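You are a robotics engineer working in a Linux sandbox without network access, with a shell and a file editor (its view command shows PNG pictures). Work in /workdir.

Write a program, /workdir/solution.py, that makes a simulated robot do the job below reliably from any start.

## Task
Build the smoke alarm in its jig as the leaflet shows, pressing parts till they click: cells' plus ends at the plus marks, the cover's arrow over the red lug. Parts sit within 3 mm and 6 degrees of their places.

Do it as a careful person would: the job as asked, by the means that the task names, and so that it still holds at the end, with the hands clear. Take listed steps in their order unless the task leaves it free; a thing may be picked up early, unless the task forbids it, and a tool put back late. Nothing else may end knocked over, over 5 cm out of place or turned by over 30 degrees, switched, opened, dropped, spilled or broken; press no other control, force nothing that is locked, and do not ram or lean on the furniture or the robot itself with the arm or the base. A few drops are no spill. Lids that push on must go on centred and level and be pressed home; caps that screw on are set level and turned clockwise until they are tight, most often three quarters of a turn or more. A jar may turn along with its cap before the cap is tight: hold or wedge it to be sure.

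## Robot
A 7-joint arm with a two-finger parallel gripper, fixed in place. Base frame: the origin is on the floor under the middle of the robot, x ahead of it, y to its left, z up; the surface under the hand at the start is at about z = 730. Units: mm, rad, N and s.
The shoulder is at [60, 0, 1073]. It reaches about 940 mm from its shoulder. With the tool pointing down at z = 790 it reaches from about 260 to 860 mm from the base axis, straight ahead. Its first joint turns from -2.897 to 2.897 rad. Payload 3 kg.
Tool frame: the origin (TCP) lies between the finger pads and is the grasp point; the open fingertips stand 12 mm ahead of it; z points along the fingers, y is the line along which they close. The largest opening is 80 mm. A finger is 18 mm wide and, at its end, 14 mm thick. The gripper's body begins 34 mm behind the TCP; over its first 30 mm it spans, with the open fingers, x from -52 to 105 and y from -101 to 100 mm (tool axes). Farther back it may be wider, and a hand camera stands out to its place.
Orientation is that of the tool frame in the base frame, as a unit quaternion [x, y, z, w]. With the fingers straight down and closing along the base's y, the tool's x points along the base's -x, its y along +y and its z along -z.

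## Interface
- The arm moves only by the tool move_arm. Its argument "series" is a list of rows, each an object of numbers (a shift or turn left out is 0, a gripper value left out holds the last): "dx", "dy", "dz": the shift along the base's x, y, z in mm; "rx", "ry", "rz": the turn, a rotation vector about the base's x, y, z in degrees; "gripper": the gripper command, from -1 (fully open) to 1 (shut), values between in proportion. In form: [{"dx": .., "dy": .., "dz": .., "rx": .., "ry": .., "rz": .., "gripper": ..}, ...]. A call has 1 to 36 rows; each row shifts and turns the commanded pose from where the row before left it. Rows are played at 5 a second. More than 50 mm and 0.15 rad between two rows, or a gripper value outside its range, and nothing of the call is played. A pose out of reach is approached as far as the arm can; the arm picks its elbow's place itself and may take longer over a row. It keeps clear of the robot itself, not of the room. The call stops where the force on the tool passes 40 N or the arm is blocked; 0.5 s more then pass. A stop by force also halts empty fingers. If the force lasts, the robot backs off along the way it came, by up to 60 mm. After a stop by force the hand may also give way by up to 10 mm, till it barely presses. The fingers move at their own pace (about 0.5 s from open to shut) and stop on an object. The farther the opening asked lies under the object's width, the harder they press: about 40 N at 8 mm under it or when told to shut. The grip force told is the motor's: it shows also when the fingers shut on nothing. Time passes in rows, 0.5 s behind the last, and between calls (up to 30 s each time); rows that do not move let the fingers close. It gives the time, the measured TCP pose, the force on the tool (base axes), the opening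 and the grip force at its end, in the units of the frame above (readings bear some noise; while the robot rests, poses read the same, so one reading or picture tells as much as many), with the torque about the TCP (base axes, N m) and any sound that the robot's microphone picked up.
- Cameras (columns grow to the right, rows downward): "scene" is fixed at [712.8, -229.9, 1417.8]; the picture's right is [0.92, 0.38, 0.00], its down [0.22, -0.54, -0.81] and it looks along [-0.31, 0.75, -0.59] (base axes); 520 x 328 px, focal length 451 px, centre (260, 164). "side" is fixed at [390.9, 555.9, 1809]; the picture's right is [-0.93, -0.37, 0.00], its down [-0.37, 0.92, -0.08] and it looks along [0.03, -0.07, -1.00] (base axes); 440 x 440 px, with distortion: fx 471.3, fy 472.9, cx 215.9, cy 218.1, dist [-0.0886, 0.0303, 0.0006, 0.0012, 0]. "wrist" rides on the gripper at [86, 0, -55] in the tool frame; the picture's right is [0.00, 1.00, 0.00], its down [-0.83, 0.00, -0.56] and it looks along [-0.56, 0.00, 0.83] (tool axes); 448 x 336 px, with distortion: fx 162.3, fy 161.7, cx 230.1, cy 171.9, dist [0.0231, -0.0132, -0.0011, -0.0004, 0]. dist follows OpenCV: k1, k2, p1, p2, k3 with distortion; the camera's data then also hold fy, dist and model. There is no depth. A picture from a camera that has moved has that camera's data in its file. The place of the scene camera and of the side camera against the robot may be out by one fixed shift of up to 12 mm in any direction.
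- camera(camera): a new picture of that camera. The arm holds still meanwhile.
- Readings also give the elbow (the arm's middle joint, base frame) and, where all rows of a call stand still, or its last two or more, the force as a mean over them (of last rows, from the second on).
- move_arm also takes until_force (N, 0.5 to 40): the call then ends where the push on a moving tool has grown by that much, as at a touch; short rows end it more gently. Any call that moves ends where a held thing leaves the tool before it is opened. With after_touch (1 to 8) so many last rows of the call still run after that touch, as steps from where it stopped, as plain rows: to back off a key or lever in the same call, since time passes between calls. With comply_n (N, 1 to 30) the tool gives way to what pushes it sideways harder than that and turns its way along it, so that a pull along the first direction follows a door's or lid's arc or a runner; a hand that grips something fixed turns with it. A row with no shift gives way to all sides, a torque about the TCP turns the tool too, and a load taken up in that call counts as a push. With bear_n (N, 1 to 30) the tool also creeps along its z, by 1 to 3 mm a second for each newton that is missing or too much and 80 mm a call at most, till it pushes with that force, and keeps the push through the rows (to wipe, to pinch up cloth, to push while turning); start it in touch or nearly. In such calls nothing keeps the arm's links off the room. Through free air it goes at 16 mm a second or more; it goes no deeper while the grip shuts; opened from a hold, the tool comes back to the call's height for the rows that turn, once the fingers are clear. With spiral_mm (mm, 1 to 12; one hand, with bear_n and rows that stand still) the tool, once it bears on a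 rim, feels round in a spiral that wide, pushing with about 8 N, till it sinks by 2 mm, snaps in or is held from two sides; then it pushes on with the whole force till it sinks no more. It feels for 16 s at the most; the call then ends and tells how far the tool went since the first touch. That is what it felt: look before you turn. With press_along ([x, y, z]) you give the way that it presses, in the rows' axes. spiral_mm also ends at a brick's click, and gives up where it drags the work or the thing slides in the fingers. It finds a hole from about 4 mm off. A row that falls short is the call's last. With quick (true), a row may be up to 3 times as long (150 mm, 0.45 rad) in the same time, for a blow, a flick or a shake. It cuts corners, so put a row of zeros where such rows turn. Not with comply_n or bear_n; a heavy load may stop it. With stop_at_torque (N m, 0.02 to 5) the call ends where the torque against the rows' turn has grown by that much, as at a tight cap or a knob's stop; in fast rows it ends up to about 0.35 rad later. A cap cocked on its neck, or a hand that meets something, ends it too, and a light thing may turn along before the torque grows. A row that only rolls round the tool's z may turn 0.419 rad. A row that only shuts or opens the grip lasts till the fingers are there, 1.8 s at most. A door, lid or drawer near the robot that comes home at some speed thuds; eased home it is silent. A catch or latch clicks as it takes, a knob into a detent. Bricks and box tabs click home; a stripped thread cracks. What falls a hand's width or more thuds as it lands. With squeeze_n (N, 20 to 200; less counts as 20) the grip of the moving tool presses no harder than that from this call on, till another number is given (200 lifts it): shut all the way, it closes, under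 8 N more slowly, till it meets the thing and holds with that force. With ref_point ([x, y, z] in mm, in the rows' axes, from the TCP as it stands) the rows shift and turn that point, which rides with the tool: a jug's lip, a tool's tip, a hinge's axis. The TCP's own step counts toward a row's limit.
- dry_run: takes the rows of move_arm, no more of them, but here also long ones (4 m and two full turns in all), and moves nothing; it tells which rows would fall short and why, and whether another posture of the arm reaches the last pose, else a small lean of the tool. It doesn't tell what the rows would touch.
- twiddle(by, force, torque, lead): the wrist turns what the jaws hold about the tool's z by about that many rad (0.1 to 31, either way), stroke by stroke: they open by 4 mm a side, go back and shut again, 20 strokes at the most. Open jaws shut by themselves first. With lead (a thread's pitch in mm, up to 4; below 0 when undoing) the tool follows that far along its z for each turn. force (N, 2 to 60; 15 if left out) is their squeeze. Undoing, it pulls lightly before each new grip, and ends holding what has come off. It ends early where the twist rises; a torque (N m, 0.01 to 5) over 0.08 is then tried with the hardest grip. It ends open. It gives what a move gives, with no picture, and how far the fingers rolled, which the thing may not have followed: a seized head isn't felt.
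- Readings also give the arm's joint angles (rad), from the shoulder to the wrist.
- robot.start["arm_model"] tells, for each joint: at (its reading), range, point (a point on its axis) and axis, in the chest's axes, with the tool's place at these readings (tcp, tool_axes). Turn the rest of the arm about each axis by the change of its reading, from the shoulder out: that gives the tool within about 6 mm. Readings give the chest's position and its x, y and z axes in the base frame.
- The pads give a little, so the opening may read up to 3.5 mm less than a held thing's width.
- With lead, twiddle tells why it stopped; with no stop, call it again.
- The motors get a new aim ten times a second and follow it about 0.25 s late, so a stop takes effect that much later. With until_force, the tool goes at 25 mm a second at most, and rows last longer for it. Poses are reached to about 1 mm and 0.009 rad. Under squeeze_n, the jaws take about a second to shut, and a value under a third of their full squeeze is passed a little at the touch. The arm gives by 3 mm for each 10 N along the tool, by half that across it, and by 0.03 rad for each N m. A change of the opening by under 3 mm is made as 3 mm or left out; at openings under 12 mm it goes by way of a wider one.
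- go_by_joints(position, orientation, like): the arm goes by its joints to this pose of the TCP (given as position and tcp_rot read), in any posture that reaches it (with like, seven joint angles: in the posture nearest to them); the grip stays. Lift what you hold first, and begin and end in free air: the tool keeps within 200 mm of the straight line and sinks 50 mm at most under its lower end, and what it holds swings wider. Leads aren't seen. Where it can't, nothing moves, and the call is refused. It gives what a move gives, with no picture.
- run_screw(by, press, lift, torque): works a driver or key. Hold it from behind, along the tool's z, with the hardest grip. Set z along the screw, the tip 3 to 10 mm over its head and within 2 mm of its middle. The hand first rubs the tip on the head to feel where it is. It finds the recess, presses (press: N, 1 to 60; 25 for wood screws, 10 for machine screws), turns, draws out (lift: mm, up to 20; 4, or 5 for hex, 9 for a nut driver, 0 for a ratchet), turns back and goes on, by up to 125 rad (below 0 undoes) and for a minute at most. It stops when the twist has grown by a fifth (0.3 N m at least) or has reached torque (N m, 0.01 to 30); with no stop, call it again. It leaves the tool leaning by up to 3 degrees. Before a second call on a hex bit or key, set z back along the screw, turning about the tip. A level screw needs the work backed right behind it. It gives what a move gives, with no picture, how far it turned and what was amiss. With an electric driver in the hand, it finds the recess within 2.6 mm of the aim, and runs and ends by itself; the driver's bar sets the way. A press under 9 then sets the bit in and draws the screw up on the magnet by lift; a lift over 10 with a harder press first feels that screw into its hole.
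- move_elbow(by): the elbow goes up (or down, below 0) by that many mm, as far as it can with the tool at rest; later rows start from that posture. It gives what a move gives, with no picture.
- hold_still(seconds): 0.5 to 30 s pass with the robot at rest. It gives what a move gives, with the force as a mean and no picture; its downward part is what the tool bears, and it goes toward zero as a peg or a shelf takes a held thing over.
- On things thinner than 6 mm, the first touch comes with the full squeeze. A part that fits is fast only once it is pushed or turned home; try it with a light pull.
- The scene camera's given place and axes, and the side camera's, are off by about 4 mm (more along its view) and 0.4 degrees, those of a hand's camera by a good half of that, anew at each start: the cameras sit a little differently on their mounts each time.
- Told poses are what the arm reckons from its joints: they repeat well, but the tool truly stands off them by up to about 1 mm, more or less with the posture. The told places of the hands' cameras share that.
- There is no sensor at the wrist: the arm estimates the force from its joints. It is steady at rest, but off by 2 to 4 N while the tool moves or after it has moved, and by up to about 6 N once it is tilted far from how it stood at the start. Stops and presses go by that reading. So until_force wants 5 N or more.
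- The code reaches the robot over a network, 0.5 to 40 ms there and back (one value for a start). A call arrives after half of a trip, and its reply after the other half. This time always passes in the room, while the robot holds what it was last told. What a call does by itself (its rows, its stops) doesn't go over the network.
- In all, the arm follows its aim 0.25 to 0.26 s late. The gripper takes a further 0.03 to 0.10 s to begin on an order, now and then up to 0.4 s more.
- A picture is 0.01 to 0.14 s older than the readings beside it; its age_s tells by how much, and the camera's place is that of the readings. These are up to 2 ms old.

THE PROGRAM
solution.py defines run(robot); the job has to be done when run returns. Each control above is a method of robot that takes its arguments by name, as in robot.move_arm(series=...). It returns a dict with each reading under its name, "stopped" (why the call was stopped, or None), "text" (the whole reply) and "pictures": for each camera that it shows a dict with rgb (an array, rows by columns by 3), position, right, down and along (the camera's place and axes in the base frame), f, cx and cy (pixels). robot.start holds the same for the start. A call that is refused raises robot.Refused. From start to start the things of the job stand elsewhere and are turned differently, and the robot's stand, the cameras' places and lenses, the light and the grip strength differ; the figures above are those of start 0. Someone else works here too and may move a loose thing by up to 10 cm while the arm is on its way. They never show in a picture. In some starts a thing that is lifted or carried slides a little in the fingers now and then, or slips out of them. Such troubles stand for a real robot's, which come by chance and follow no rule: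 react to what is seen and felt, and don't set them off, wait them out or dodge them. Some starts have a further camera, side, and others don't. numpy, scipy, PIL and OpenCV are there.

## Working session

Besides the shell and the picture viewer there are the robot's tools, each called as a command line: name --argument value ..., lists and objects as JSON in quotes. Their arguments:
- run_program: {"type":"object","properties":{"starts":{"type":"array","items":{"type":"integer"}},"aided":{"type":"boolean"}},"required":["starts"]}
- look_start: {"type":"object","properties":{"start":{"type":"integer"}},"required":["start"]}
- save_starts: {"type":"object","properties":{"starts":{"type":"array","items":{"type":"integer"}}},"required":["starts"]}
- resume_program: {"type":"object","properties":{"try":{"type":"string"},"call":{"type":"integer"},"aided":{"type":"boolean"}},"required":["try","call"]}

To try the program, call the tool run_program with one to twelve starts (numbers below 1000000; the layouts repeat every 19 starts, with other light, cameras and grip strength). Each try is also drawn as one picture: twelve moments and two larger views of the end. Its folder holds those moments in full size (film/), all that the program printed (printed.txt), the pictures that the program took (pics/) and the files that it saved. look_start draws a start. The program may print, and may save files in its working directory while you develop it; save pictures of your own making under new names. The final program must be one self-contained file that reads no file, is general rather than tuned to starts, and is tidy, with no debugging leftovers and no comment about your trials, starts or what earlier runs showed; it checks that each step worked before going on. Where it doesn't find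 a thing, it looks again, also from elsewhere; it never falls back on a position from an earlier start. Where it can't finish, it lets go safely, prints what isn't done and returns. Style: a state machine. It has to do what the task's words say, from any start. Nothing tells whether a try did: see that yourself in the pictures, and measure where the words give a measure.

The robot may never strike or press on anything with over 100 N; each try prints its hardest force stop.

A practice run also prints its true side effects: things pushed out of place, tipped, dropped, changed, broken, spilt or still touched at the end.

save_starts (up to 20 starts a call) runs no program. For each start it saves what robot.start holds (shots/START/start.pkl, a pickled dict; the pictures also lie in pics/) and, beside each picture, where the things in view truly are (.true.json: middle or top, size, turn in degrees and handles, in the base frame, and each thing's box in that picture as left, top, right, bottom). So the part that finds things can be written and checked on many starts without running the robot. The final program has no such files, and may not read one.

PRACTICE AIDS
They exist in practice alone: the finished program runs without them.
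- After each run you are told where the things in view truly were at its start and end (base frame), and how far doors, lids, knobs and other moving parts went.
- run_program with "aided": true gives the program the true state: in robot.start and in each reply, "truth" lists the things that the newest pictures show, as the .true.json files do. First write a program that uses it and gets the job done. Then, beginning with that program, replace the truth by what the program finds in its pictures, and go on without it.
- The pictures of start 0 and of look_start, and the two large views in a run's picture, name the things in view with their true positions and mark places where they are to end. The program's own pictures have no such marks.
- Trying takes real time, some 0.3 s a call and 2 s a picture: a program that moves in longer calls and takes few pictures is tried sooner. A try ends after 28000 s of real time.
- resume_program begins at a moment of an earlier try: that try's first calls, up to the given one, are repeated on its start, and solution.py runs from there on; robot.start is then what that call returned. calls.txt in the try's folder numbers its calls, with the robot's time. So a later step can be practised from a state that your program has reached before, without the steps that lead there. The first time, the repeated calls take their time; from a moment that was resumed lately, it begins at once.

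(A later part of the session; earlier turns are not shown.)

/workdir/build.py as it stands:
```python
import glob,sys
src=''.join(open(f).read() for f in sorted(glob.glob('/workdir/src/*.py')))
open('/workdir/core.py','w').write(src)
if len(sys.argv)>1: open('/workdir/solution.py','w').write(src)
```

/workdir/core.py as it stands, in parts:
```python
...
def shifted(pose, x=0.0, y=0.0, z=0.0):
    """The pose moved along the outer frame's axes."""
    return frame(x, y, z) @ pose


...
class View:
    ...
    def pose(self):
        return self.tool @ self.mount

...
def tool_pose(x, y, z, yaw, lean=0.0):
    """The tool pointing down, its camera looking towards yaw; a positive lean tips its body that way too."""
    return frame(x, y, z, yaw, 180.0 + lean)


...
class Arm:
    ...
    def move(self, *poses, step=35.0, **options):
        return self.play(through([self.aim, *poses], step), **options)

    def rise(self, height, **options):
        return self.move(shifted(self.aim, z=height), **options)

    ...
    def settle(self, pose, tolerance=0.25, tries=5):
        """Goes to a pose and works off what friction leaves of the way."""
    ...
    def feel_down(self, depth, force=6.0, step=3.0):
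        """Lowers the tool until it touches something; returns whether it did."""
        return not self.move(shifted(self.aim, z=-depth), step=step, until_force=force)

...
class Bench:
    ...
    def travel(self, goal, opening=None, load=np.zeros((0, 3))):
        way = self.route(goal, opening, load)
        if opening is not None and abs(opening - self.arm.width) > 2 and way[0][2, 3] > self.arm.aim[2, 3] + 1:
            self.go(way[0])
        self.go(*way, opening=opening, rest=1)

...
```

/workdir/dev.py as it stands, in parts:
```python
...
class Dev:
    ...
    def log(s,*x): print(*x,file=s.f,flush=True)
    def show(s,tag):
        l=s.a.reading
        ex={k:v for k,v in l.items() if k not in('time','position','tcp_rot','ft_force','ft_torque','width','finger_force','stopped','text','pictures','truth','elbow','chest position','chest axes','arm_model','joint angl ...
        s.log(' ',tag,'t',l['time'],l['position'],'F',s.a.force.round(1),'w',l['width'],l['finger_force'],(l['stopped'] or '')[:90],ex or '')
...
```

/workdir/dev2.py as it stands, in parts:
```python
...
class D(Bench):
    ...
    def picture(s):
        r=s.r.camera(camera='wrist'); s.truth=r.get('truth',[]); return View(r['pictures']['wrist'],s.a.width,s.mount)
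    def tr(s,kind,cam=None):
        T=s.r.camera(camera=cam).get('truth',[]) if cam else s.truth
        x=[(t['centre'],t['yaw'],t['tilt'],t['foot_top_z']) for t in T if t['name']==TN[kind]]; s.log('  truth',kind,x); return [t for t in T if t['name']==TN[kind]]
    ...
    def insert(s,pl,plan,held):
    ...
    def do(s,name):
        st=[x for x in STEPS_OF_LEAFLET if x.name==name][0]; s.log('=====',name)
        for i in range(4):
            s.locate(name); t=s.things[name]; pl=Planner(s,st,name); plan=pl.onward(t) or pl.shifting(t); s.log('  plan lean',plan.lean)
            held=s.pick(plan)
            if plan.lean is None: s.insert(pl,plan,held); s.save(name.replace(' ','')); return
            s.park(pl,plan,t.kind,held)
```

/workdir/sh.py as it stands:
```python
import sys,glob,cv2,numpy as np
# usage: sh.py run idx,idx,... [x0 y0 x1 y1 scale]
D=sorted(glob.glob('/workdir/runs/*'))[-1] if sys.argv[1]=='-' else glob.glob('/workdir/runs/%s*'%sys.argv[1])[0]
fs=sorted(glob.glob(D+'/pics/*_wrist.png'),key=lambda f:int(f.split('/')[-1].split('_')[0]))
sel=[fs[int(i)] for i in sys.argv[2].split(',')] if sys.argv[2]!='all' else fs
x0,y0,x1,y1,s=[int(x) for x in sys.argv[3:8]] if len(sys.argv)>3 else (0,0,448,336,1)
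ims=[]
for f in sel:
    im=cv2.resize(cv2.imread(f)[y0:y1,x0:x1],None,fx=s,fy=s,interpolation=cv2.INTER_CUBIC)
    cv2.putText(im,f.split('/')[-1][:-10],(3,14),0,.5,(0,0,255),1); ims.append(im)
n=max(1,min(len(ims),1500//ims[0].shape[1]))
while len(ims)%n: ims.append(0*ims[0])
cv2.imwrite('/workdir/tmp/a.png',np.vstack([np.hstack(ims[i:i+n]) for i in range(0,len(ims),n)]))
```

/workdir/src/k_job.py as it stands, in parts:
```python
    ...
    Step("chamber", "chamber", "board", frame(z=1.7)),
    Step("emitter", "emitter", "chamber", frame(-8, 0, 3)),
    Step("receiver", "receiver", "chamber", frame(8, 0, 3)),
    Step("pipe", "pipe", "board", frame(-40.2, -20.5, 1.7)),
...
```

View /workdir/tmp/a.png

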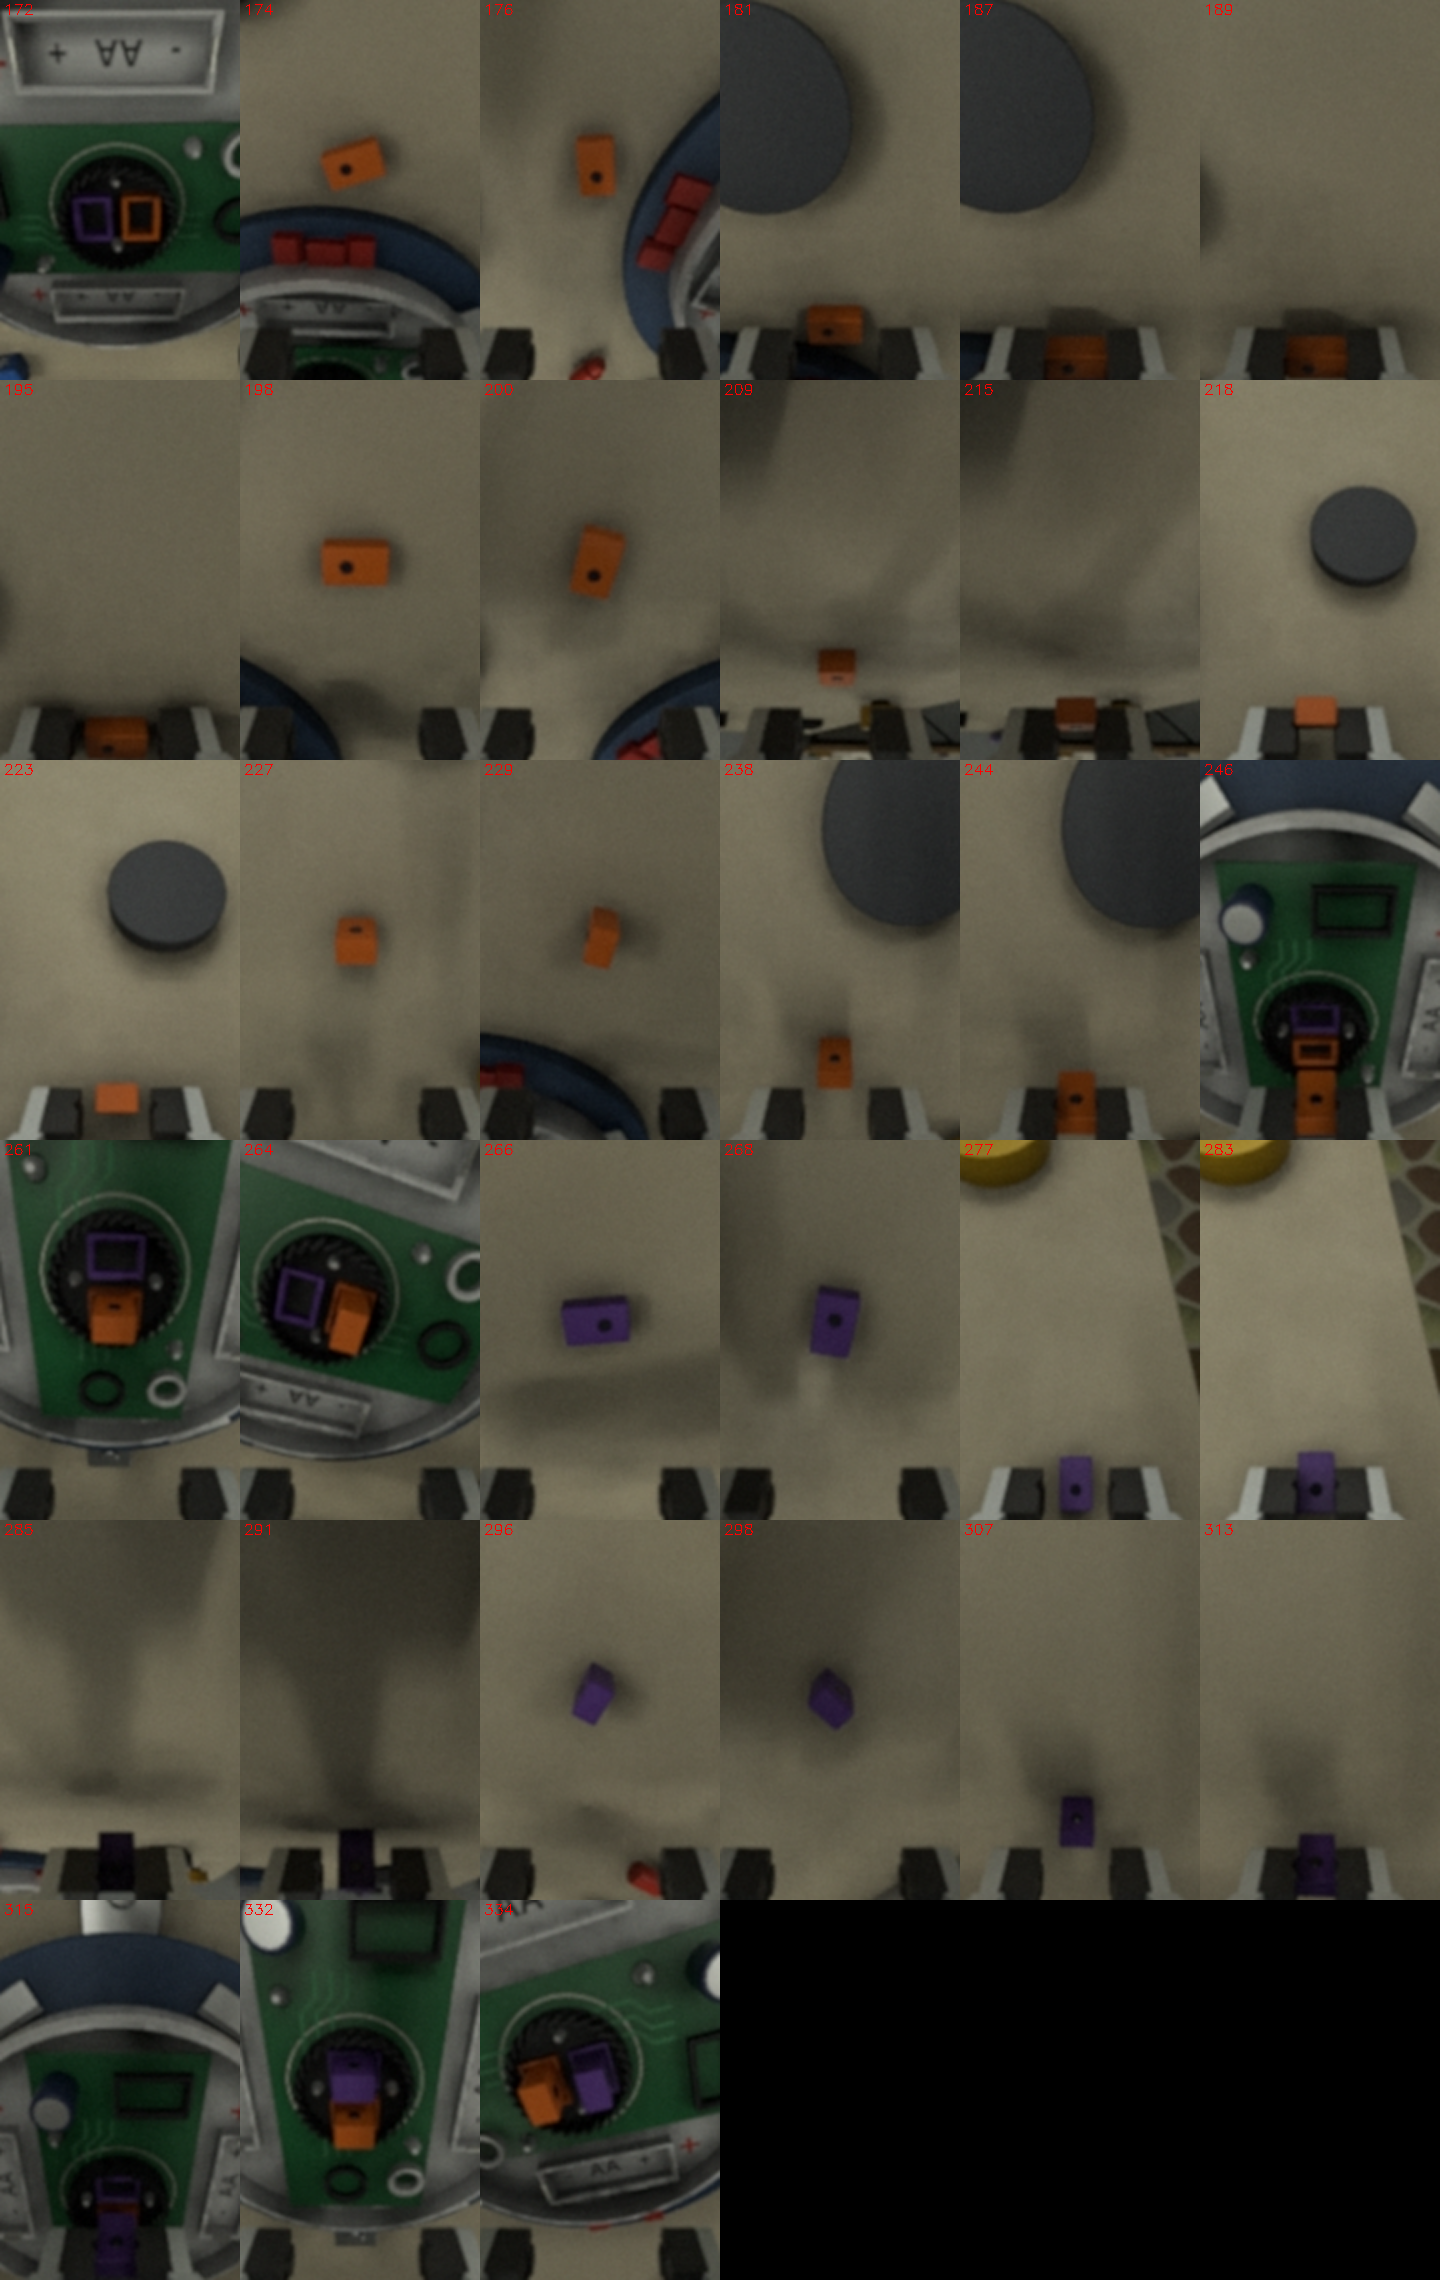

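```bash
cd /workdir
sed -i 's/frame(-8, 0, 3))/frame(-8, 0, 2.2))/; s/frame(8, 0, 3))/frame(8, 0, 2.2))/' src/k_job.py; python3 build.py
sed -i '1a import warnings; warnings.filterwarnings("ignore")' dev.py
cat > solution.py <<'E'
import sys; sys.path.insert(0,'/workdir')
from dev2 import *
def run(robot):
    d=D(robot,'receiver')
    for n in('pipe','radio','horn','screen','lid','first cell','second cell','cover','cap','button'): d.do(n)
E
```

```text
(no output)
```

resume_program --try "012_start6" --call 293 --aided true

```text
start 6: the program crashed; ended at 695 s after 308 calls; force stops 0; side effects: sa lid is still touched; picture: runs/013_start6/film.png
truly, at the start (base frame, mm): alarm shell middle [590.0, 278.0, 738.0], turned -85.0 degrees; green circuit board middle [446.0, 120.0, 739.0], turned 12.0 degrees; insect screen middle [646.0, 130.0, 743.0], turned -18.0 degrees; black sensor chamber middle [399.0, 199.0, 735.0], turned 179.0 degrees; orange emitter middle [434.0, 20.0, 734.0], turned 110.0 degrees; purple receiver middle [356.0, -153.0, 734.0], turned -97.0 degrees; brass horn middle [343.0, 122.0, 738.0], turned -16.0 degrees; blue radio module middle [655.0, -54.0, 736.0], turned 13.0 degrees; red light pipe middle [463.0, -90.0, 736.0], turned -108.0 degrees; grey chamber lid middle [373.0, -21.0, 736.0], turned 65.0 degrees; purple cell middle [371.0, 336.0, 737.0], turned 80.0 degrees; purple cell middle [445.0, 250.0, 740.0], turned -89.0 degrees; alarm cover middle [539.0, -232.0, 752.0], turned 33.0 degrees; teal test button middle [504.0, -105.0, 736.0], turned -160.0 degrees; yellow dust cap middle [376.0, -330.0, 744.0], turned -172.0 degrees; leaflet middle [789.0, 10.0, 863.0], turned -90.0 degrees
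truly, at the end (base frame, mm): alarm shell middle [535.0, 11.0, 748.0], turned -89.0 degrees; green circuit board middle [540.0, 12.0, 757.0], turned -89.0 degrees; insect screen middle [540.0, 12.0, 763.0], turned 16.0 degrees; black sensor chamber middle [540.0, 12.0, 755.0], turned -89.0 degrees; purple receiver middle [541.0, 4.0, 761.0], turned -90.0 degrees; brass horn middle [544.0, 55.0, 758.0], turned -39.0 degrees; blue radio module middle [530.0, -33.0, 760.0], turned -90.0 degrees; red light pipe middle [519.0, 51.0, 762.0], turned -1.0 degrees; grey chamber lid middle [373.0, -21.0, 752.0], turned 65.0 degrees; purple cell middle [371.0, 336.0, 737.0], turned 80.0 degrees; purple cell middle [445.0, 250.0, 740.0], turned -89.0 degrees; alarm cover middle [539.0, -232.0, 752.0], turned 33.0 degrees; teal test button middle [504.0, -105.0, 736.0], turned -160.0 degrees; yellow dust cap middle [376.0, -330.0, 744.0], turned -172.0 degrees; leaflet middle [789.0, 10.0, 863.0], turned -90.0 degrees; blue plug middle [383.0, -439.0, 737.0], turned 0.0 degrees
Traceback (most recent call last):
  File "solution.py", line 5, in run
    for n in('pipe','radio','horn','screen','lid','first cell','second cell','cover','cap','button'): d.do(n)
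                                                                                                      ~~~~^^^
  File "/workdir/dev2.py", line 82, in do
    if plan.lean is None: s.insert(pl,plan,held); s.save(name.replace(' ','')); return
                          ~~~~~~~~^^^^^^^^^^^^^^
  File "/workdir/dev2.py", line 60, in insert
    a=s.a; st=pl.step; kind=st.kind; room,T=pl.seating(held,plan.grip); s.log('  seat room',room,'yaw in jig',wrap(heading(T[:3,1])-90-heading(s.jig[:3,0])))
                                                                                                                           ~^^^^^^
TypeError: 'NoneType' object is not subscriptable
```

```bash
cd /workdir && D=$(ls -d runs/* | tail -1); cut -c1-150 $D/log.txt | sed 's/stopped in row.*/STOP/' | grep -v -e 'at grasp' -e 'opened' -e 'eased'
```

```text
===== pipe
  truth pipe [([463.0, -90.0, 736.0], -108.0, 90, [730.0, 742.0])]
located pipe [466.49 -79.48 736.27 | -108.0 90.0 0.0] 0.85
  plan lean 50.0
  pregrasp 0.96 [-0.13 -0.49  0.  ] up 18.9 [461.49 -94.89 746.00 | -108.0 33.0 180.0]
  gripped t 373.5 [461.4, -95.5, 746.5] F [-0.4 -0.8  1.7] w 10.6 30.8  
  truth pipe [([463.0, -91.0, 751.0], -55.0, 90, [744.0, 757.0])]
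  in hand 0.97 [0.07 -0.19 -0.01 | -0.1 -0.0 -0.0] held [-8.07 -0.16 17.43 | -0.7 -57.1 -179.5]
  park [423.27 -78.38 748.09 | 109.1 -50.0 180.0] wrist -58.69536520250465
  truth pipe [([420.0, -69.0, 754.0], -71.0, 7, [742.0, 766.0])]
  down 0.11 t 385.0 [423.9, -78.0, 748.2] F [ 0.2 -2.4  2.9] w 10.6 31.3 STOP
  truth pipe [([421.0, -70.0, 741.0], -70.0, 0, [730.0, 752.0])]
  truth pipe [([421.0, -70.0, 741.0], -70.0, 0, [730.0, 752.0])]
located pipe [421.07 -69.46 730.21 | 109.8 0.0 -0.0] 0.91
  plan lean None
  pregrasp 0.90 [0.45 0.12 0.  ] up 21.5 [421.06 -69.45 750.42 | -145.2 -0.0 -180.0]
  gripped t 405.5 [421.8, -69.2, 750.1] F [-0.1 -1.3  1.7] w 10.6 31.1  
  truth pipe [([421.0, -70.0, 756.0], -70.0, 0, [745.0, 767.0])]
  in hand 0.90 [-0.52 -0.25 -0.07 | -0.0 -0.0 0.0] held [-0.23 -0.34 19.82 | 105.0 -0.4 179.8]
  seat room 7 yaw in jig -179.353133317495
  in hand 0.97 [0.27 0.07 0.04 | -0.0 -0.0 -0.0] held [0.03 -0.26 19.86 | 105.0 -0.4 179.8]
  refit board 0.74 [-1.07 0.44 -0.00 | -0.3 0.0 0.0] in jig [-1.08 0.56 18.08 | 0.3 0.1 -0.3]
  entry 5.9 t 411.5 [519.6, 52.1, 779.0] F [ 0.7 -0.1  1.1] w 10.6 30.8  
  touch dz 1.17 t 413.3 [519.5, 52.1, 771.2] F [ 0.6 -0.7  1.5] w 10.6 31.0 STOP
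  press dz 1.07 t 414.4 [519.9, 52.1, 771.1] F [-0.3 -0.8  6.1] w 10.6 30.6  
  press dz 0.87 t 415.5 [520.3, 52.2, 770.9] F [-1.4 -1.1  8.8] w 10.6 30.7  
  press dz 0.77 t 416.6 [520.6, 52.2, 770.8] F [-3.3 -1.2 14.2] w 10.6 31.1  
  press dz 0.27 t 417.8 [519.8, 52.4, 770.3] F [-2.7 -0.2 15.6] w 10.6 31.2  
  press dz -0.73 t 418.9 [520.2, 52.9, 769.3] F [-5.9 -0.2 18.8] w 10.6 31.2  
  part at [-40.67 -19.89 2.57 | -105.0 0.3 0.1]
  poke dz 1.90 t 428.0 [520.7, 52.4, 785.8] F [ 1.3 -0.9  0.1] w 0.0 24.5 STOP
  press dz 1.80 t 429.1 [520.5, 52.3, 785.7] F [ 0.7 -0.5  4.4] w 0.0 24.3  
  press dz 1.70 t 430.2 [520.7, 52.3, 785.6] F [-0.2 -0.3  7.2] w 0.0 24.3  
  press dz 1.50 t 431.3 [520.8, 52.3, 785.4] F [-0.6  0.1 11.6] w 0.0 24.4  
  press dz 0.60 t 432.5 [520.4, 52.6, 784.5] F [-1.8  0.5 13.4] w 0.0 24.2  
  press dz 0.20 t 433.6 [520.2, 52.9, 784.1] F [-2.5  0.8 16.6] w 0.0 24.5  
  press dz -0.00 t 434.7 [520.3, 53.2, 783.9] F [-3.2  0.7 19.9] w 0.0 24.1  
  press dz -0.00 t 435.8 [520.6, 53.5, 783.9] F [-5.1  0.9 25.2] w 0.0 24.4  
  press dz -0.00 t 436.9 [520.9, 53.3, 783.9] F [-6.  2. 28.] w 0.0 23.8  
  press dz -0.00 t 438.1 [521.2, 53.4, 783.9] F [-6.7  2.1 34.1] w 0.0 24.6  
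  truth pipe [([520.0, 51.0, 762.0], -15.0, 0, [751.0, 773.0])]
  refit pipe 0.77 [0.02 0.35 1.24 | 0.0 -0.1 0.6] in jig [-40.83 -20.24 21.21 | -104.7 -0.4 0.5]
SAVED pipe at t 444.0
===== radio
  truth radio [([655.0, -54.0, 736.0], 13.0, 90, [730.0, 743.0])]
located radio [664.35 -51.45 736.61 | -167.1 90.0 0.0] 0.87
  plan lean 0.0
  pregrasp 0.90 [-0.66  0.07  0.  ] up 19.3 [649.00 -54.96 743.81 | -167.1 0.0 -180.0]
  gripped t 465.2 [647.7, -54.3, 744.0] F [-0.4 -0.8  0.1] w 22.2 30.7  
  truth radio [([655.0, -53.0, 752.0], 105.0, 90, [745.0, 758.0])]
  in hand 0.74 [-1.36 0.22 -0.24 | -0.3 -0.7 0.1] held [-17.72 -0.43 6.86 | -174.1 -89.0 -6.2]
  park [631.91 -128.91 743.72 | -177.5 0.0 -180.0] wrist 15.153808312581731
  truth radio [([638.0, -128.0, 749.0], -173.0, 90, [742.0, 755.0])]
  down -0.42 t 471.1 [631.1, -128.1, 743.3] F [ 0.4 -1.   1.5] w 22.2 31.8 STOP
  truth radio [([638.0, -128.0, 736.0], 3.0, 90, [730.0, 743.0])]
  truth radio [([638.0, -128.0, 736.0], 3.0, 90, [730.0, 743.0])]
located radio [647.38 -126.64 736.57 | -10.7 90.0 165.6] 0.68
  plan lean 50.0
  pregrasp 0.68 [ 0.48 -0.2   0.  ] up 20.0 [631.21 -127.68 746.00 | -176.3 33.0 -180.0]
  gripped t 495.2 [632.2, -127.8, 746.6] F [ 1.  -0.4  0.9] w 22.2 31.6  
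  truth radio [([637.0, -128.0, 751.0], 76.0, 90, [745.0, 758.0])]
  in hand 0.97 [-0.63 -0.03 0.08 | 0.1 0.3 -0.0] held [-8.19 -0.13 17.10 | 0.1 -56.6 -179.4]
  park [663.66 -237.53 748.09 | 114.1 -50.0 180.0] wrist -44.420303880903305
  truth radio [([660.0, -229.0, 754.0], -66.0, 7, [743.0, 765.0])]
  down -0.89 t 505.3 [664.3, -238.1, 747.2] F [-2.  -0.1  3.7] w 22.2 30.9  
  truth radio [([660.0, -231.0, 740.0], -67.0, 0, [730.0, 750.0])]
  truth radio [([660.0, -231.0, 740.0], -67.0, 0, [730.0, 750.0])]
located radio [659.98 -230.04 730.58 | 113.0 0.0 0.0] 0.78
  plan lean None
  pregrasp 0.92 [0.11 0.   0.  ] up 20.0 [659.98 -230.03 750.28 | -157.0 -0.0 -180.0]
  gripped t 524.0 [660.1, -230.2, 750.4] F [ 0.  -0.6  2.4] w 12.2 30.9  
  truth radio [([660.0, -230.0, 755.0], -67.0, 0, [745.0, 765.0])]
  in hand 0.82 [-0.16 -0.24 -0.03 | 0.0 -0.4 -0.0] held [-0.32 -0.07 19.80 | 89.6 0.0 179.7]
  seat room 1 yaw in jig 89.94809060611863
  in hand 0.76 [0.30 -0.00 -0.05 | 0.3 -0.3 -0.1] held [-0.10 -0.04 19.76 | 90.0 0.1 179.5]
  refit board 0.66 [0.05 0.18 0.00 | 0.1 -0.0 -0.0] in jig [-1.03 0.74 18.08 | 0.4 0.1 -0.3]
  entry 5.1 t 532.8 [529.9, -32.9, 777.8] F [ 0.8  0.3 -0.6] w 12.2 30.4  
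  touch dz 1.61 t 534.5 [530.0, -32.9, 771.3] F [-0.4  0.8  1. ] w 12.2 30.8 STOP
  press dz 1.51 t 535.6 [530.4, -33.0, 771.2] F [-1.6  0.3  5.1] w 12.2 31.4  
  press dz 1.41 t 536.8 [530.7, -33.1, 771.1] F [-2.7  0.4  8.1] w 12.2 30.8  
  press dz 1.31 t 537.9 [530.9, -32.9, 771.0] F [-3.8 -1.5 13. ] w 12.2 30.5  
  press dz 1.21 t 539.0 [530.9, -33.1, 770.9] F [-4.4  0.9 17.8] w 12.2 30.9  
  part at [44.77 -10.82 3.21 | 179.8 0.2 -0.0]
  poke dz 1.50 t 546.9 [529.8, -33.3, 783.2] F [ 0.6 -0.7  1.3] w 0.0 22.9 STOP
  press dz 1.40 t 548.0 [529.9, -33.3, 783.1] F [-0.5 -0.8  5.7] w 0.0 22.9  
  press dz 1.40 t 549.1 [529.9, -33.3, 783.1] F [-1.7 -0.7  8.5] w 0.0 23.5  
  press dz 1.30 t 550.2 [530.0, -33.4, 783.0] F [-3.6 -0.6 13.6] w 0.0 23.3  
  press dz 1.20 t 551.4 [530.0, -33.4, 782.9] F [-5.4 -0.5 18.6] w 0.0 23.2  
  press dz 1.10 t 552.5 [530.1, -33.5, 782.8] F [-6.3 -0.5 21. ] w 0.0 23.2  
  press dz 0.30 t 553.6 [529.8, -33.4, 782.0] F [-7.5 -2.9 24.3] w 0.0 23.3  {'heard': 'snap'}
  truth radio [([531.0, -34.0, 760.0], -90.0, 0, [750.0, 770.0])]
  refit radio 0.92 [-0.18 -0.47 1.15 | -0.3 0.7 0.3] in jig [44.09 -9.45 20.88 | -179.9 0.6 0.5]
SAVED radio at t 559.7
===== horn
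  truth horn [([343.0, 122.0, 738.0], -16.0, 0, [730.0, 746.0])]
located horn [342.59 122.46 730.14 | -18.4 0.0 0.0] 0.85
  plan lean None
  pregrasp 0.88 [0.09 0.15 0.  ] up 17.0 [342.59 122.46 749.34 | -108.4 0.0 -180.0]
  gripped t 576.9 [342.9, 122.4, 748.8] F [0.8 0.2 0.5] w 23.3 30.8  
  truth horn [([343.0, 122.0, 753.0], -16.0, 0, [745.0, 761.0])]
  in hand 0.86 [0.32 -0.40 0.18 | -0.0 0.9 -0.0] held [0.47 -0.12 18.84 | -89.6 -0.0 179.1]
  seat room 4 yaw in jig 135.83329569410552
  in hand 0.78 [0.27 0.02 -0.00 | -0.0 -0.1 0.1] held [0.72 -0.14 18.84 | -89.6 0.1 179.2]
  refit board 0.74 [0.22 -0.51 -0.00 | -0.0 0.0 0.0] in jig [-0.81 0.24 18.08 | 0.4 0.1 -0.3]
  entry 3.9 t 586.6 [543.7, 55.6, 775.8] F [-1.2 -0.4  0.4] w 23.3 31.1  
  touch dz 1.09 t 588.1 [543.9, 55.5, 770.0] F [-1.8  0.4  3.1] w 23.3 31.2 STOP
  press dz 0.99 t 589.2 [543.9, 55.3, 769.9] F [-1.9  0.2  6.2] w 23.3 31.2  
  press dz 0.89 t 590.4 [544.2, 55.3, 769.8] F [-2.8  0.1  8.8] w 23.3 30.9  
  press dz 0.89 t 591.5 [544.3, 55.1, 769.8] F [-2.3  0.6 13.1] w 23.3 31.4  
  press dz 0.79 t 592.6 [544.3, 55.2, 769.7] F [-3.3 -1.  17.9] w 23.3 31.4  
  part at [-42.90 3.49 2.69 | 45.1 -0.1 0.1]
  poke dz 1.07 t 600.7 [544.2, 54.6, 779.4] F [-1.4 -1.2  4.8] w 0.0 22.5 STOP
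  press dz 0.97 t 601.9 [543.8, 54.4, 779.3] F [-0.  -0.8  6.3] w 0.0 21.9  
  press dz 0.97 t 603.0 [544.2, 54.4, 779.3] F [-1.7 -1.2  9. ] w 0.0 22.5  
  press dz 0.87 t 604.1 [544.2, 54.4, 779.2] F [-1.7 -0.6 13.5] w 0.0 22.8  
  press dz 0.77 t 605.2 [544.3, 54.4, 779.1] F [-3.3 -0.8 18.3] w 0.0 22.1  
  press dz 0.77 t 606.3 [544.4, 54.5, 779.1] F [-4.2 -0.9 21.1] w 0.0 22.2  
  press dz -0.13 t 607.5 [544.2, 54.7, 778.2] F [-6.1 -0.7 24.7] w 0.0 22.4  {'heard': 'snap'}
  truth horn [([544.0, 55.0, 758.0], -39.0, 0, [750.0, 766.0])]
  refit horn 0.70 [-0.31 -0.16 0.11 | -0.0 -0.0 0.1] in jig [-44.04 3.62 19.98 | 45.4 0.3 0.0]
SAVED horn at t 613.4
===== screen
  truth screen [([646.0, 130.0, 743.0], -18.0, 0, [730.0, 757.0])]
located screen [646.18 129.42 730.20 | -18.2 0.0 0.0] 0.06
  plan lean None
  pregrasp 0.43 [ 0.58 -0.19  0.  ] up 21.5 [646.18 129.42 755.40 | -153.2 0.0 180.0]
  gripped t 633.2 [646.7, 128.8, 755.4] F [ 0.5 -0.   1.9] w 42.5 30.9  
  truth screen [([647.0, 129.0, 758.0], -18.0, 0, [745.0, 772.0])]
  in hand 0.58 [-0.08 -0.43 0.09 | 0.0 0.2 -0.1] held [-0.28 0.08 25.29 | -134.6 -0.3 -179.8]
  seat room 7 yaw in jig 150.7595984531497
  in hand 0.71 [-0.70 -0.09 -0.21 | 0.0 -0.2 -0.0] held [-1.08 0.01 25.08 | -134.6 -0.2 -179.7]
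  refit board 0.79 [-0.22 -0.05 -0.00 | 0.0 -0.0 -0.0] in jig [-1.03 0.19 18.08 | 0.4 0.1 -0.3]
  entry 9.7 t 642.7 [539.5, 11.3, 787.6] F [-2.4  0.  -0.3] w 42.5 31.3  
  touch dz 10.34 t 643.9 [540.1, 10.8, 785.4] F [-0.7  0.5  0.8] w 42.5 31.1 STOP
  press dz 9.24 t 645.1 [539.7, 11.9, 784.3] F [-0.8 -0.1  1.8] w 42.5 30.9  
  press dz 7.34 t 646.2 [539.8, 11.6, 782.4] F [-1.4 -1.   1.3] w 42.5 31.0  
  press dz 4.94 t 647.3 [539.7, 11.6, 780.0] F [-0.8 -0.2  1.1] w 42.5 31.2  
  press dz 3.94 t 648.4 [539.7, 11.2, 779.0] F [-0.5  0.1  1.3] w 42.5 31.0  
  press dz 2.04 t 649.5 [539.6, 11.5, 777.1] F [-0.2 -0.1  1. ] w 42.5 31.4  
  press dz 0.54 t 650.7 [539.8, 11.7, 775.6] F [-0.2 -0.2  1.2] w 42.5 30.7  
  press dz -0.06 t 651.8 [540.1, 11.6, 775.0] F [-1.2  0.1  4.5] w 42.5 31.0  
  press dz -0.16 t 652.9 [540.6, 11.6, 774.9] F [-2.8  0.2  8.2] w 42.5 30.7  
  press dz -0.16 t 654.0 [540.6, 11.6, 774.9] F [-2.8  1.4 10.4] w 42.5 30.6  
  press dz -0.16 t 655.1 [540.8, 11.4, 774.9] F [-4.3  1.4 15.6] w 42.5 30.5  
  part at [-0.90 0.16 1.54 | 105.0 0.2 0.2]
  poke dz -0.10 t 663.6 [539.9, 12.2, 788.7] F [ 0.9 -1.2  1.3] w 33.5 0.0 STOP
  press dz -0.20 t 664.8 [540.1, 12.2, 788.6] F [-0.8 -0.9  5.5] w 33.4 0.1  
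  press dz -0.20 t 665.9 [540.2, 12.1, 788.6] F [-1.6 -0.8  8.5] w 33.5 0.0  
  press dz -0.20 t 667.0 [540.3, 12.1, 788.6] F [-3.5 -0.8 13.7] w 33.5 0.1  
  press dz -0.30 t 668.1 [540.4, 12.1, 788.5] F [-5.3 -0.8 18.6] w 33.5 0.0  
  press dz -0.20 t 669.3 [540.6, 12.2, 788.6] F [-6.3 -0.8 21.5] w 33.5 0.1  
  press dz -0.20 t 670.4 [540.7, 12.2, 788.6] F [-4.5 -2.  25.5] w 33.5 0.0  
  press dz -0.20 t 671.5 [540.7, 12.1, 788.6] F [-6.2 -2.  30.6] w 33.5 0.1  
  press dz -0.30 t 672.6 [540.7, 12.1, 788.5] F [-7.  -2.  33.2] w 33.5 0.0  
  truth screen [([540.0, 12.0, 763.0], 16.0, 0, [750.0, 777.0])]
  refit screen 0.50 [-1.17 0.39 -1.08 | -0.0 0.4 0.3] in jig [-1.09 -1.04 18.71 | 105.4 0.6 0.5]
SAVED screen at t 678.6
===== lid
  truth lid [([373.0, -21.0, 736.0], 65.0, 0, [730.0, 742.0])]
located lid [372.51 -20.78 730.22 | 71.5 0.0 0.0] 0.98
  plan lean None
  pregrasp 0.96 [0.71 0.3  0.  ] up 14.8 [372.51 -20.78 747.42 | -138.5 0.0 -180.0]
  gripped t 694.3 [372.5, -20.5, 746.8] F [-0.  -1.2  0.9] w 43.1 30.6  
  truth lid [([373.0, -21.0, 752.0], 65.0, 0, [745.0, 758.0])]
  in hand 0.91 [0.53 0.25 0.07 | 0.0 -0.3 0.0] held [-0.13 -0.19 16.64 | 150.1 0.4 179.9]
```

```bash
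cd /workdir
python3 - <<'E'
import cv2,numpy as np,glob
L=cv2.imread('tmp/leaf.png')
c=lambda im,x0,y0,x1,y1,s: cv2.resize(im[y0:y1,x0:x1],None,fx=s,fy=s,interpolation=cv2.INTER_LANCZOS4)
p=lambda n: cv2.imread(f'runs/003_start6/pics/{n:03d}_wrist.png')[::-1,::-1]
a=[c(p(25),165,165,225,225,8),c(p(23),60,165,120,225,8),c(p(25),290,250,350,310,8),c(p(21),30,250,90,310,8)]
b=[c(p(25),170,205,230,265,8),c(p(23),170,245,230,305,8),c(p(21),150,250,210,310,8),c(p(23),300,250,360,310,8)]
cv2.imwrite('tmp/a.png',np.clip(np.vstack([np.hstack(a),np.hstack(b)])*1.6,0,255).astype(np.uint8))
E
ls runs/013_start6/pics | grep wrist.png | head -14 | tr '\n' ' '; cp tmp/a.png tmp/b.png; python3 sh.py 013 1,2,3,4,5,7,8,9,10,11,12,13 180 60 280 240 3
```

```text
335_wrist.png 337_wrist.png 340_wrist.png 348_wrist.png 354_wrist.png 357_wrist.png 362_wrist.png 366_wrist.png 368_wrist.png 376_wrist.png 383_wrist.png 385_wrist.png 415_wrist.png 417_wrist.png 
```

View /workdir/tmp/b.png

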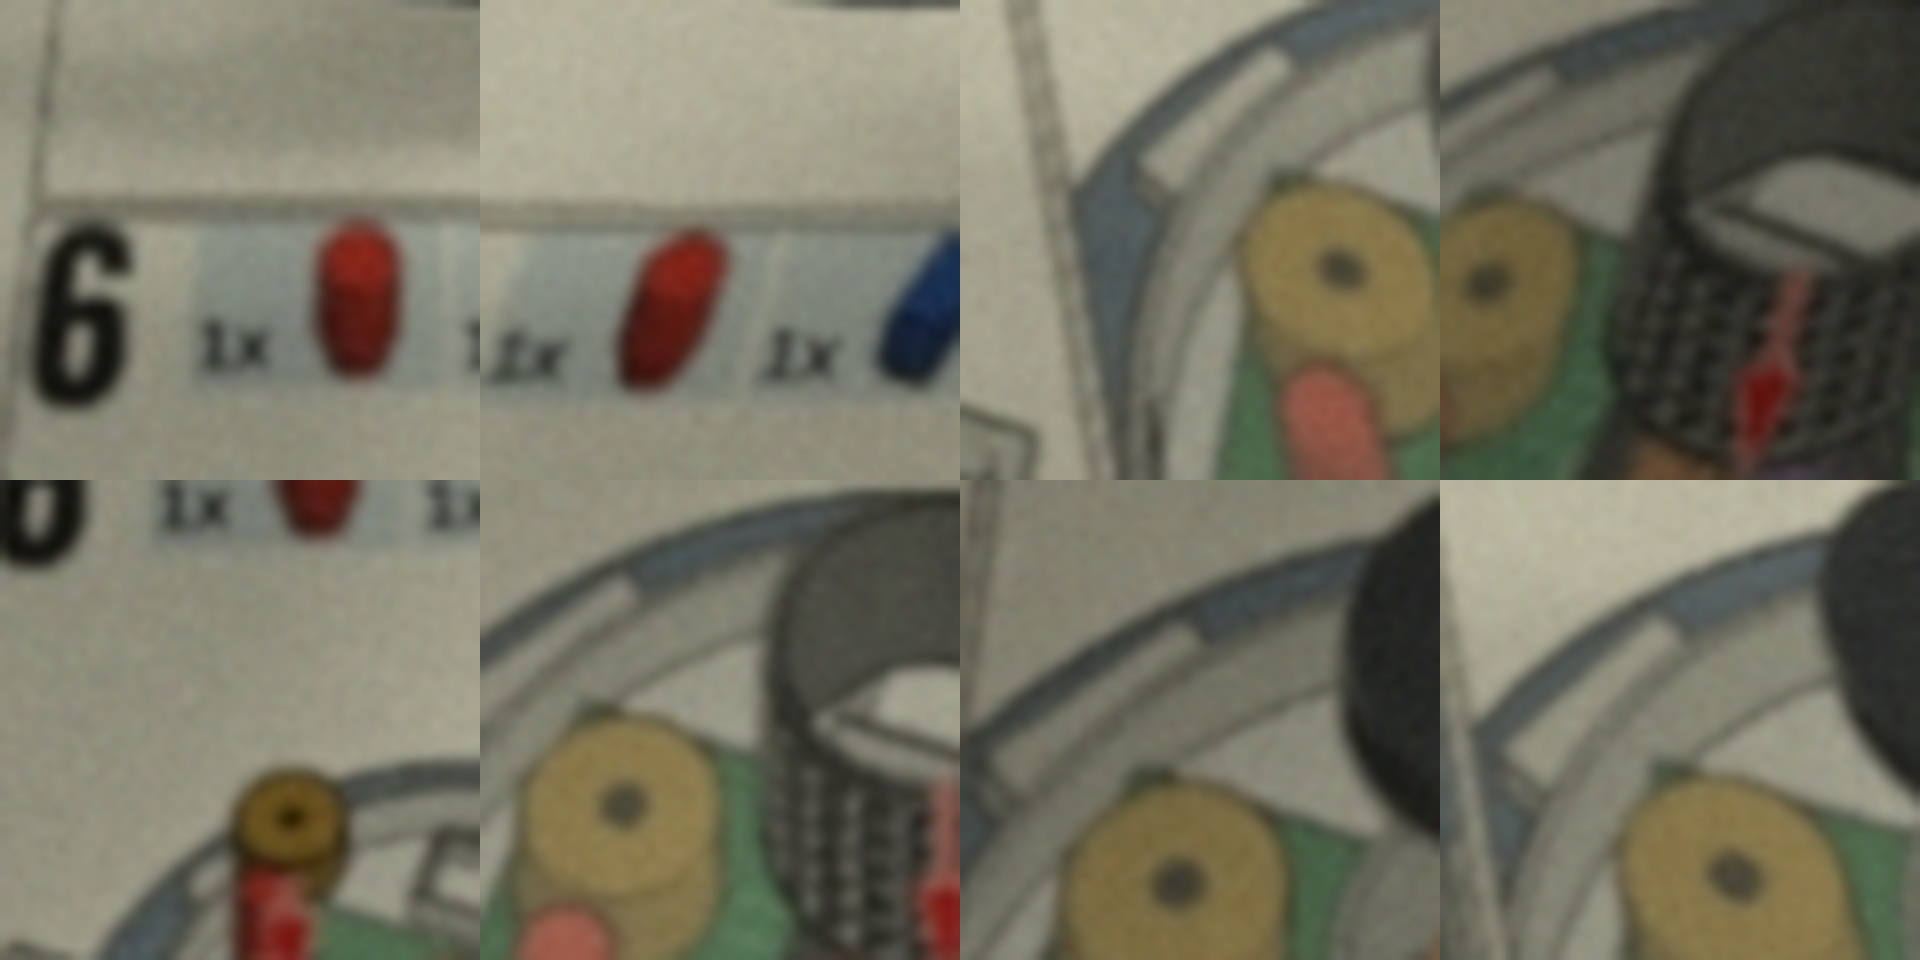

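View /workdir/tmp/a.png

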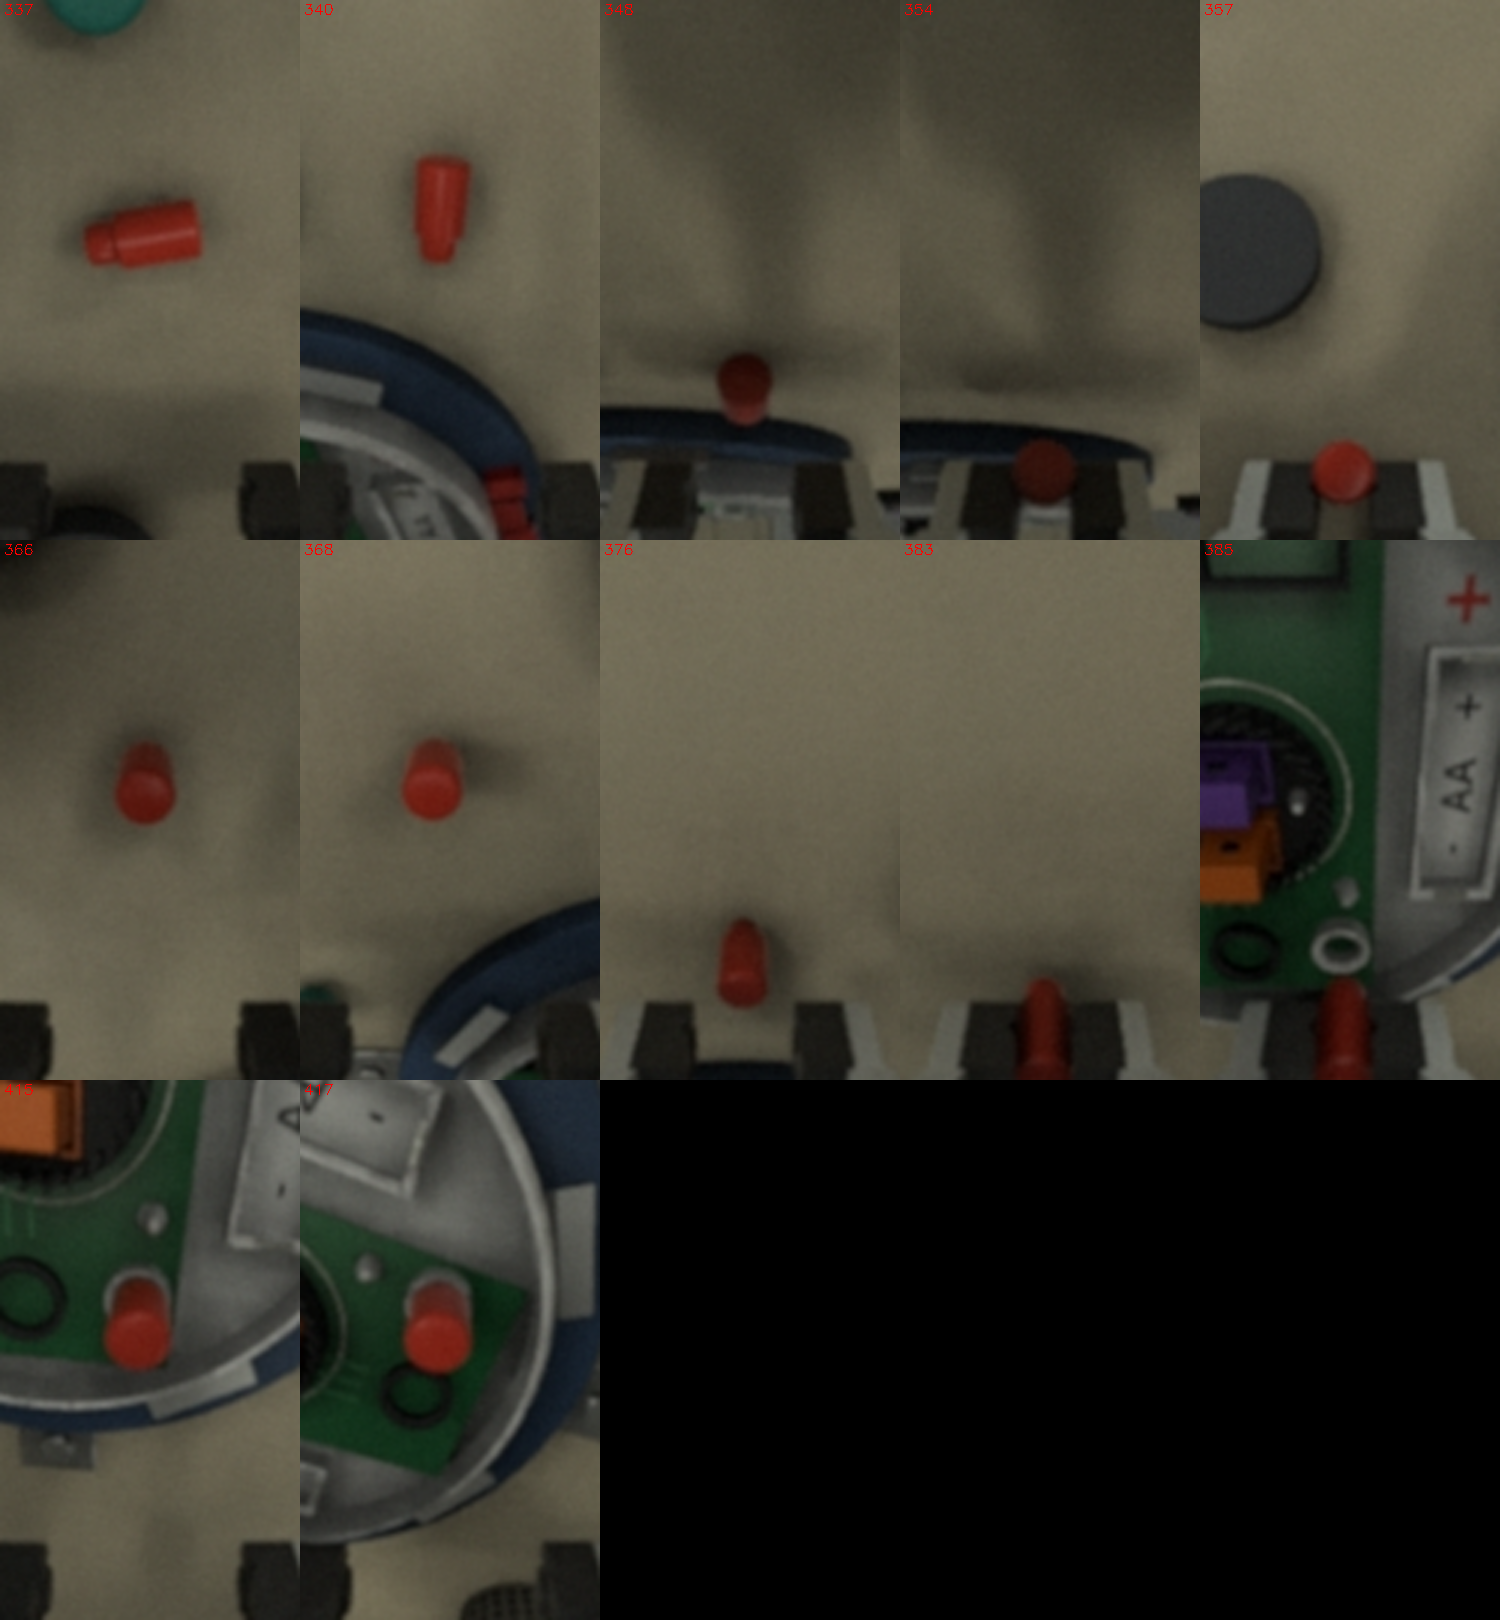

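```bash
cd /workdir && grep -n -e ' 444.0 s' -e ' 678.6 s' runs/013_start6/calls.txt; cat > solution.py <<'E'
import sys; sys.path.insert(0,'/workdir')
from dev2 import *
def run(robot):
    d=D(robot,'pipe'); a=d.a
    t=d.things['pipe']; c=t.pose[:3,3]; d.log(c)
    for k,(dx,dy,yaw,null) in enumerate(((0,0,90,1),(0,3,0,1),(0,0,0,0))):
        U=tool_pose(c[0]+dx,c[1]+dy,771.7+FINGERTIP,yaw)
        d.travel(shifted(U,z=20),0); a.settle(shifted(U,z=6)); a.feel_down(8,6,1); d.show('poke dz %.2f'%(a.pose[2,3]-U[2,3])); p0=a.pose[:2,3].copy(); n=a.clicks
        for i in range(14):
            e=(p0-a.pose[:2,3])*null
            a.move(shifted(a.aim,*e,-1.2),rest=2); d.show('press dz %.2f'%(a.pose[2,3]-U[2,3])+str(a.reading['ft_torque']))
            if i%3==2: d.picture(); d.tr('pipe'); d.tr('board')
            if a.stopped or a.clicks>n: break
        a.rise(30); d.picture(); d.tr('pipe')
        if a.clicks>n: break
E
```

```text
370:370 444.0 s move_arm
371:371 444.0 s camera
582:582 678.6 s move_arm
583:583 678.6 s camera
```

resume_program --try "013_start6" --call 371 --aided true

```text
start 6: the program ran to its end; ended at 522 s after 82 calls; force stops 1, the hardest at 42 N; side effects: none; picture: runs/014_start6/film.png
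truly, at the start (base frame, mm): alarm shell middle [590.0, 278.0, 738.0], turned -85.0 degrees; green circuit board middle [446.0, 120.0, 739.0], turned 12.0 degrees; insect screen middle [646.0, 130.0, 743.0], turned -18.0 degrees; black sensor chamber middle [399.0, 199.0, 735.0], turned 179.0 degrees; orange emitter middle [434.0, 20.0, 734.0], turned 110.0 degrees; purple receiver middle [356.0, -153.0, 734.0], turned -97.0 degrees; brass horn middle [343.0, 122.0, 738.0], turned -16.0 degrees; blue radio module middle [655.0, -54.0, 736.0], turned 13.0 degrees; red light pipe middle [463.0, -90.0, 736.0], turned -108.0 degrees; grey chamber lid middle [373.0, -21.0, 736.0], turned 65.0 degrees; purple cell middle [371.0, 336.0, 737.0], turned 80.0 degrees; purple cell middle [445.0, 250.0, 740.0], turned -89.0 degrees; alarm cover middle [539.0, -232.0, 752.0], turned 33.0 degrees; teal test button middle [504.0, -105.0, 736.0], turned -160.0 degrees; yellow dust cap middle [376.0, -330.0, 744.0], turned -172.0 degrees; leaflet middle [789.0, 10.0, 863.0], turned -90.0 degrees
truly, at the end (base frame, mm): alarm shell middle [536.0, 10.0, 748.0], turned -90.0 degrees; green circuit board middle [541.0, 10.0, 757.0], turned -89.0 degrees; insect screen middle [646.0, 130.0, 743.0], turned -18.0 degrees; black sensor chamber middle [541.0, 10.0, 755.0], turned -89.0 degrees; orange emitter middle [541.0, 18.0, 761.0], turned 91.0 degrees; purple receiver middle [541.0, 2.0, 761.0], turned -90.0 degrees; brass horn middle [343.0, 122.0, 738.0], turned -16.0 degrees; blue radio module middle [655.0, -54.0, 736.0], turned 13.0 degrees; red light pipe middle [519.0, 50.0, 762.0], turned -27.0 degrees; grey chamber lid middle [373.0, -21.0, 736.0], turned 65.0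 degrees; purple cell middle [371.0, 336.0, 737.0], turned 80.0 degrees; purple cell middle [445.0, 250.0, 740.0], turned -89.0 degrees; alarm cover middle [539.0, -232.0, 752.0], turned 33.0 degrees; teal test button middle [504.0, -105.0, 736.0], turned -160.0 degrees; yellow dust cap middle [376.0, -330.0, 744.0], turned -172.0 degrees; leaflet middle [789.0, 10.0, 863.0], turned -90.0 degrees
```

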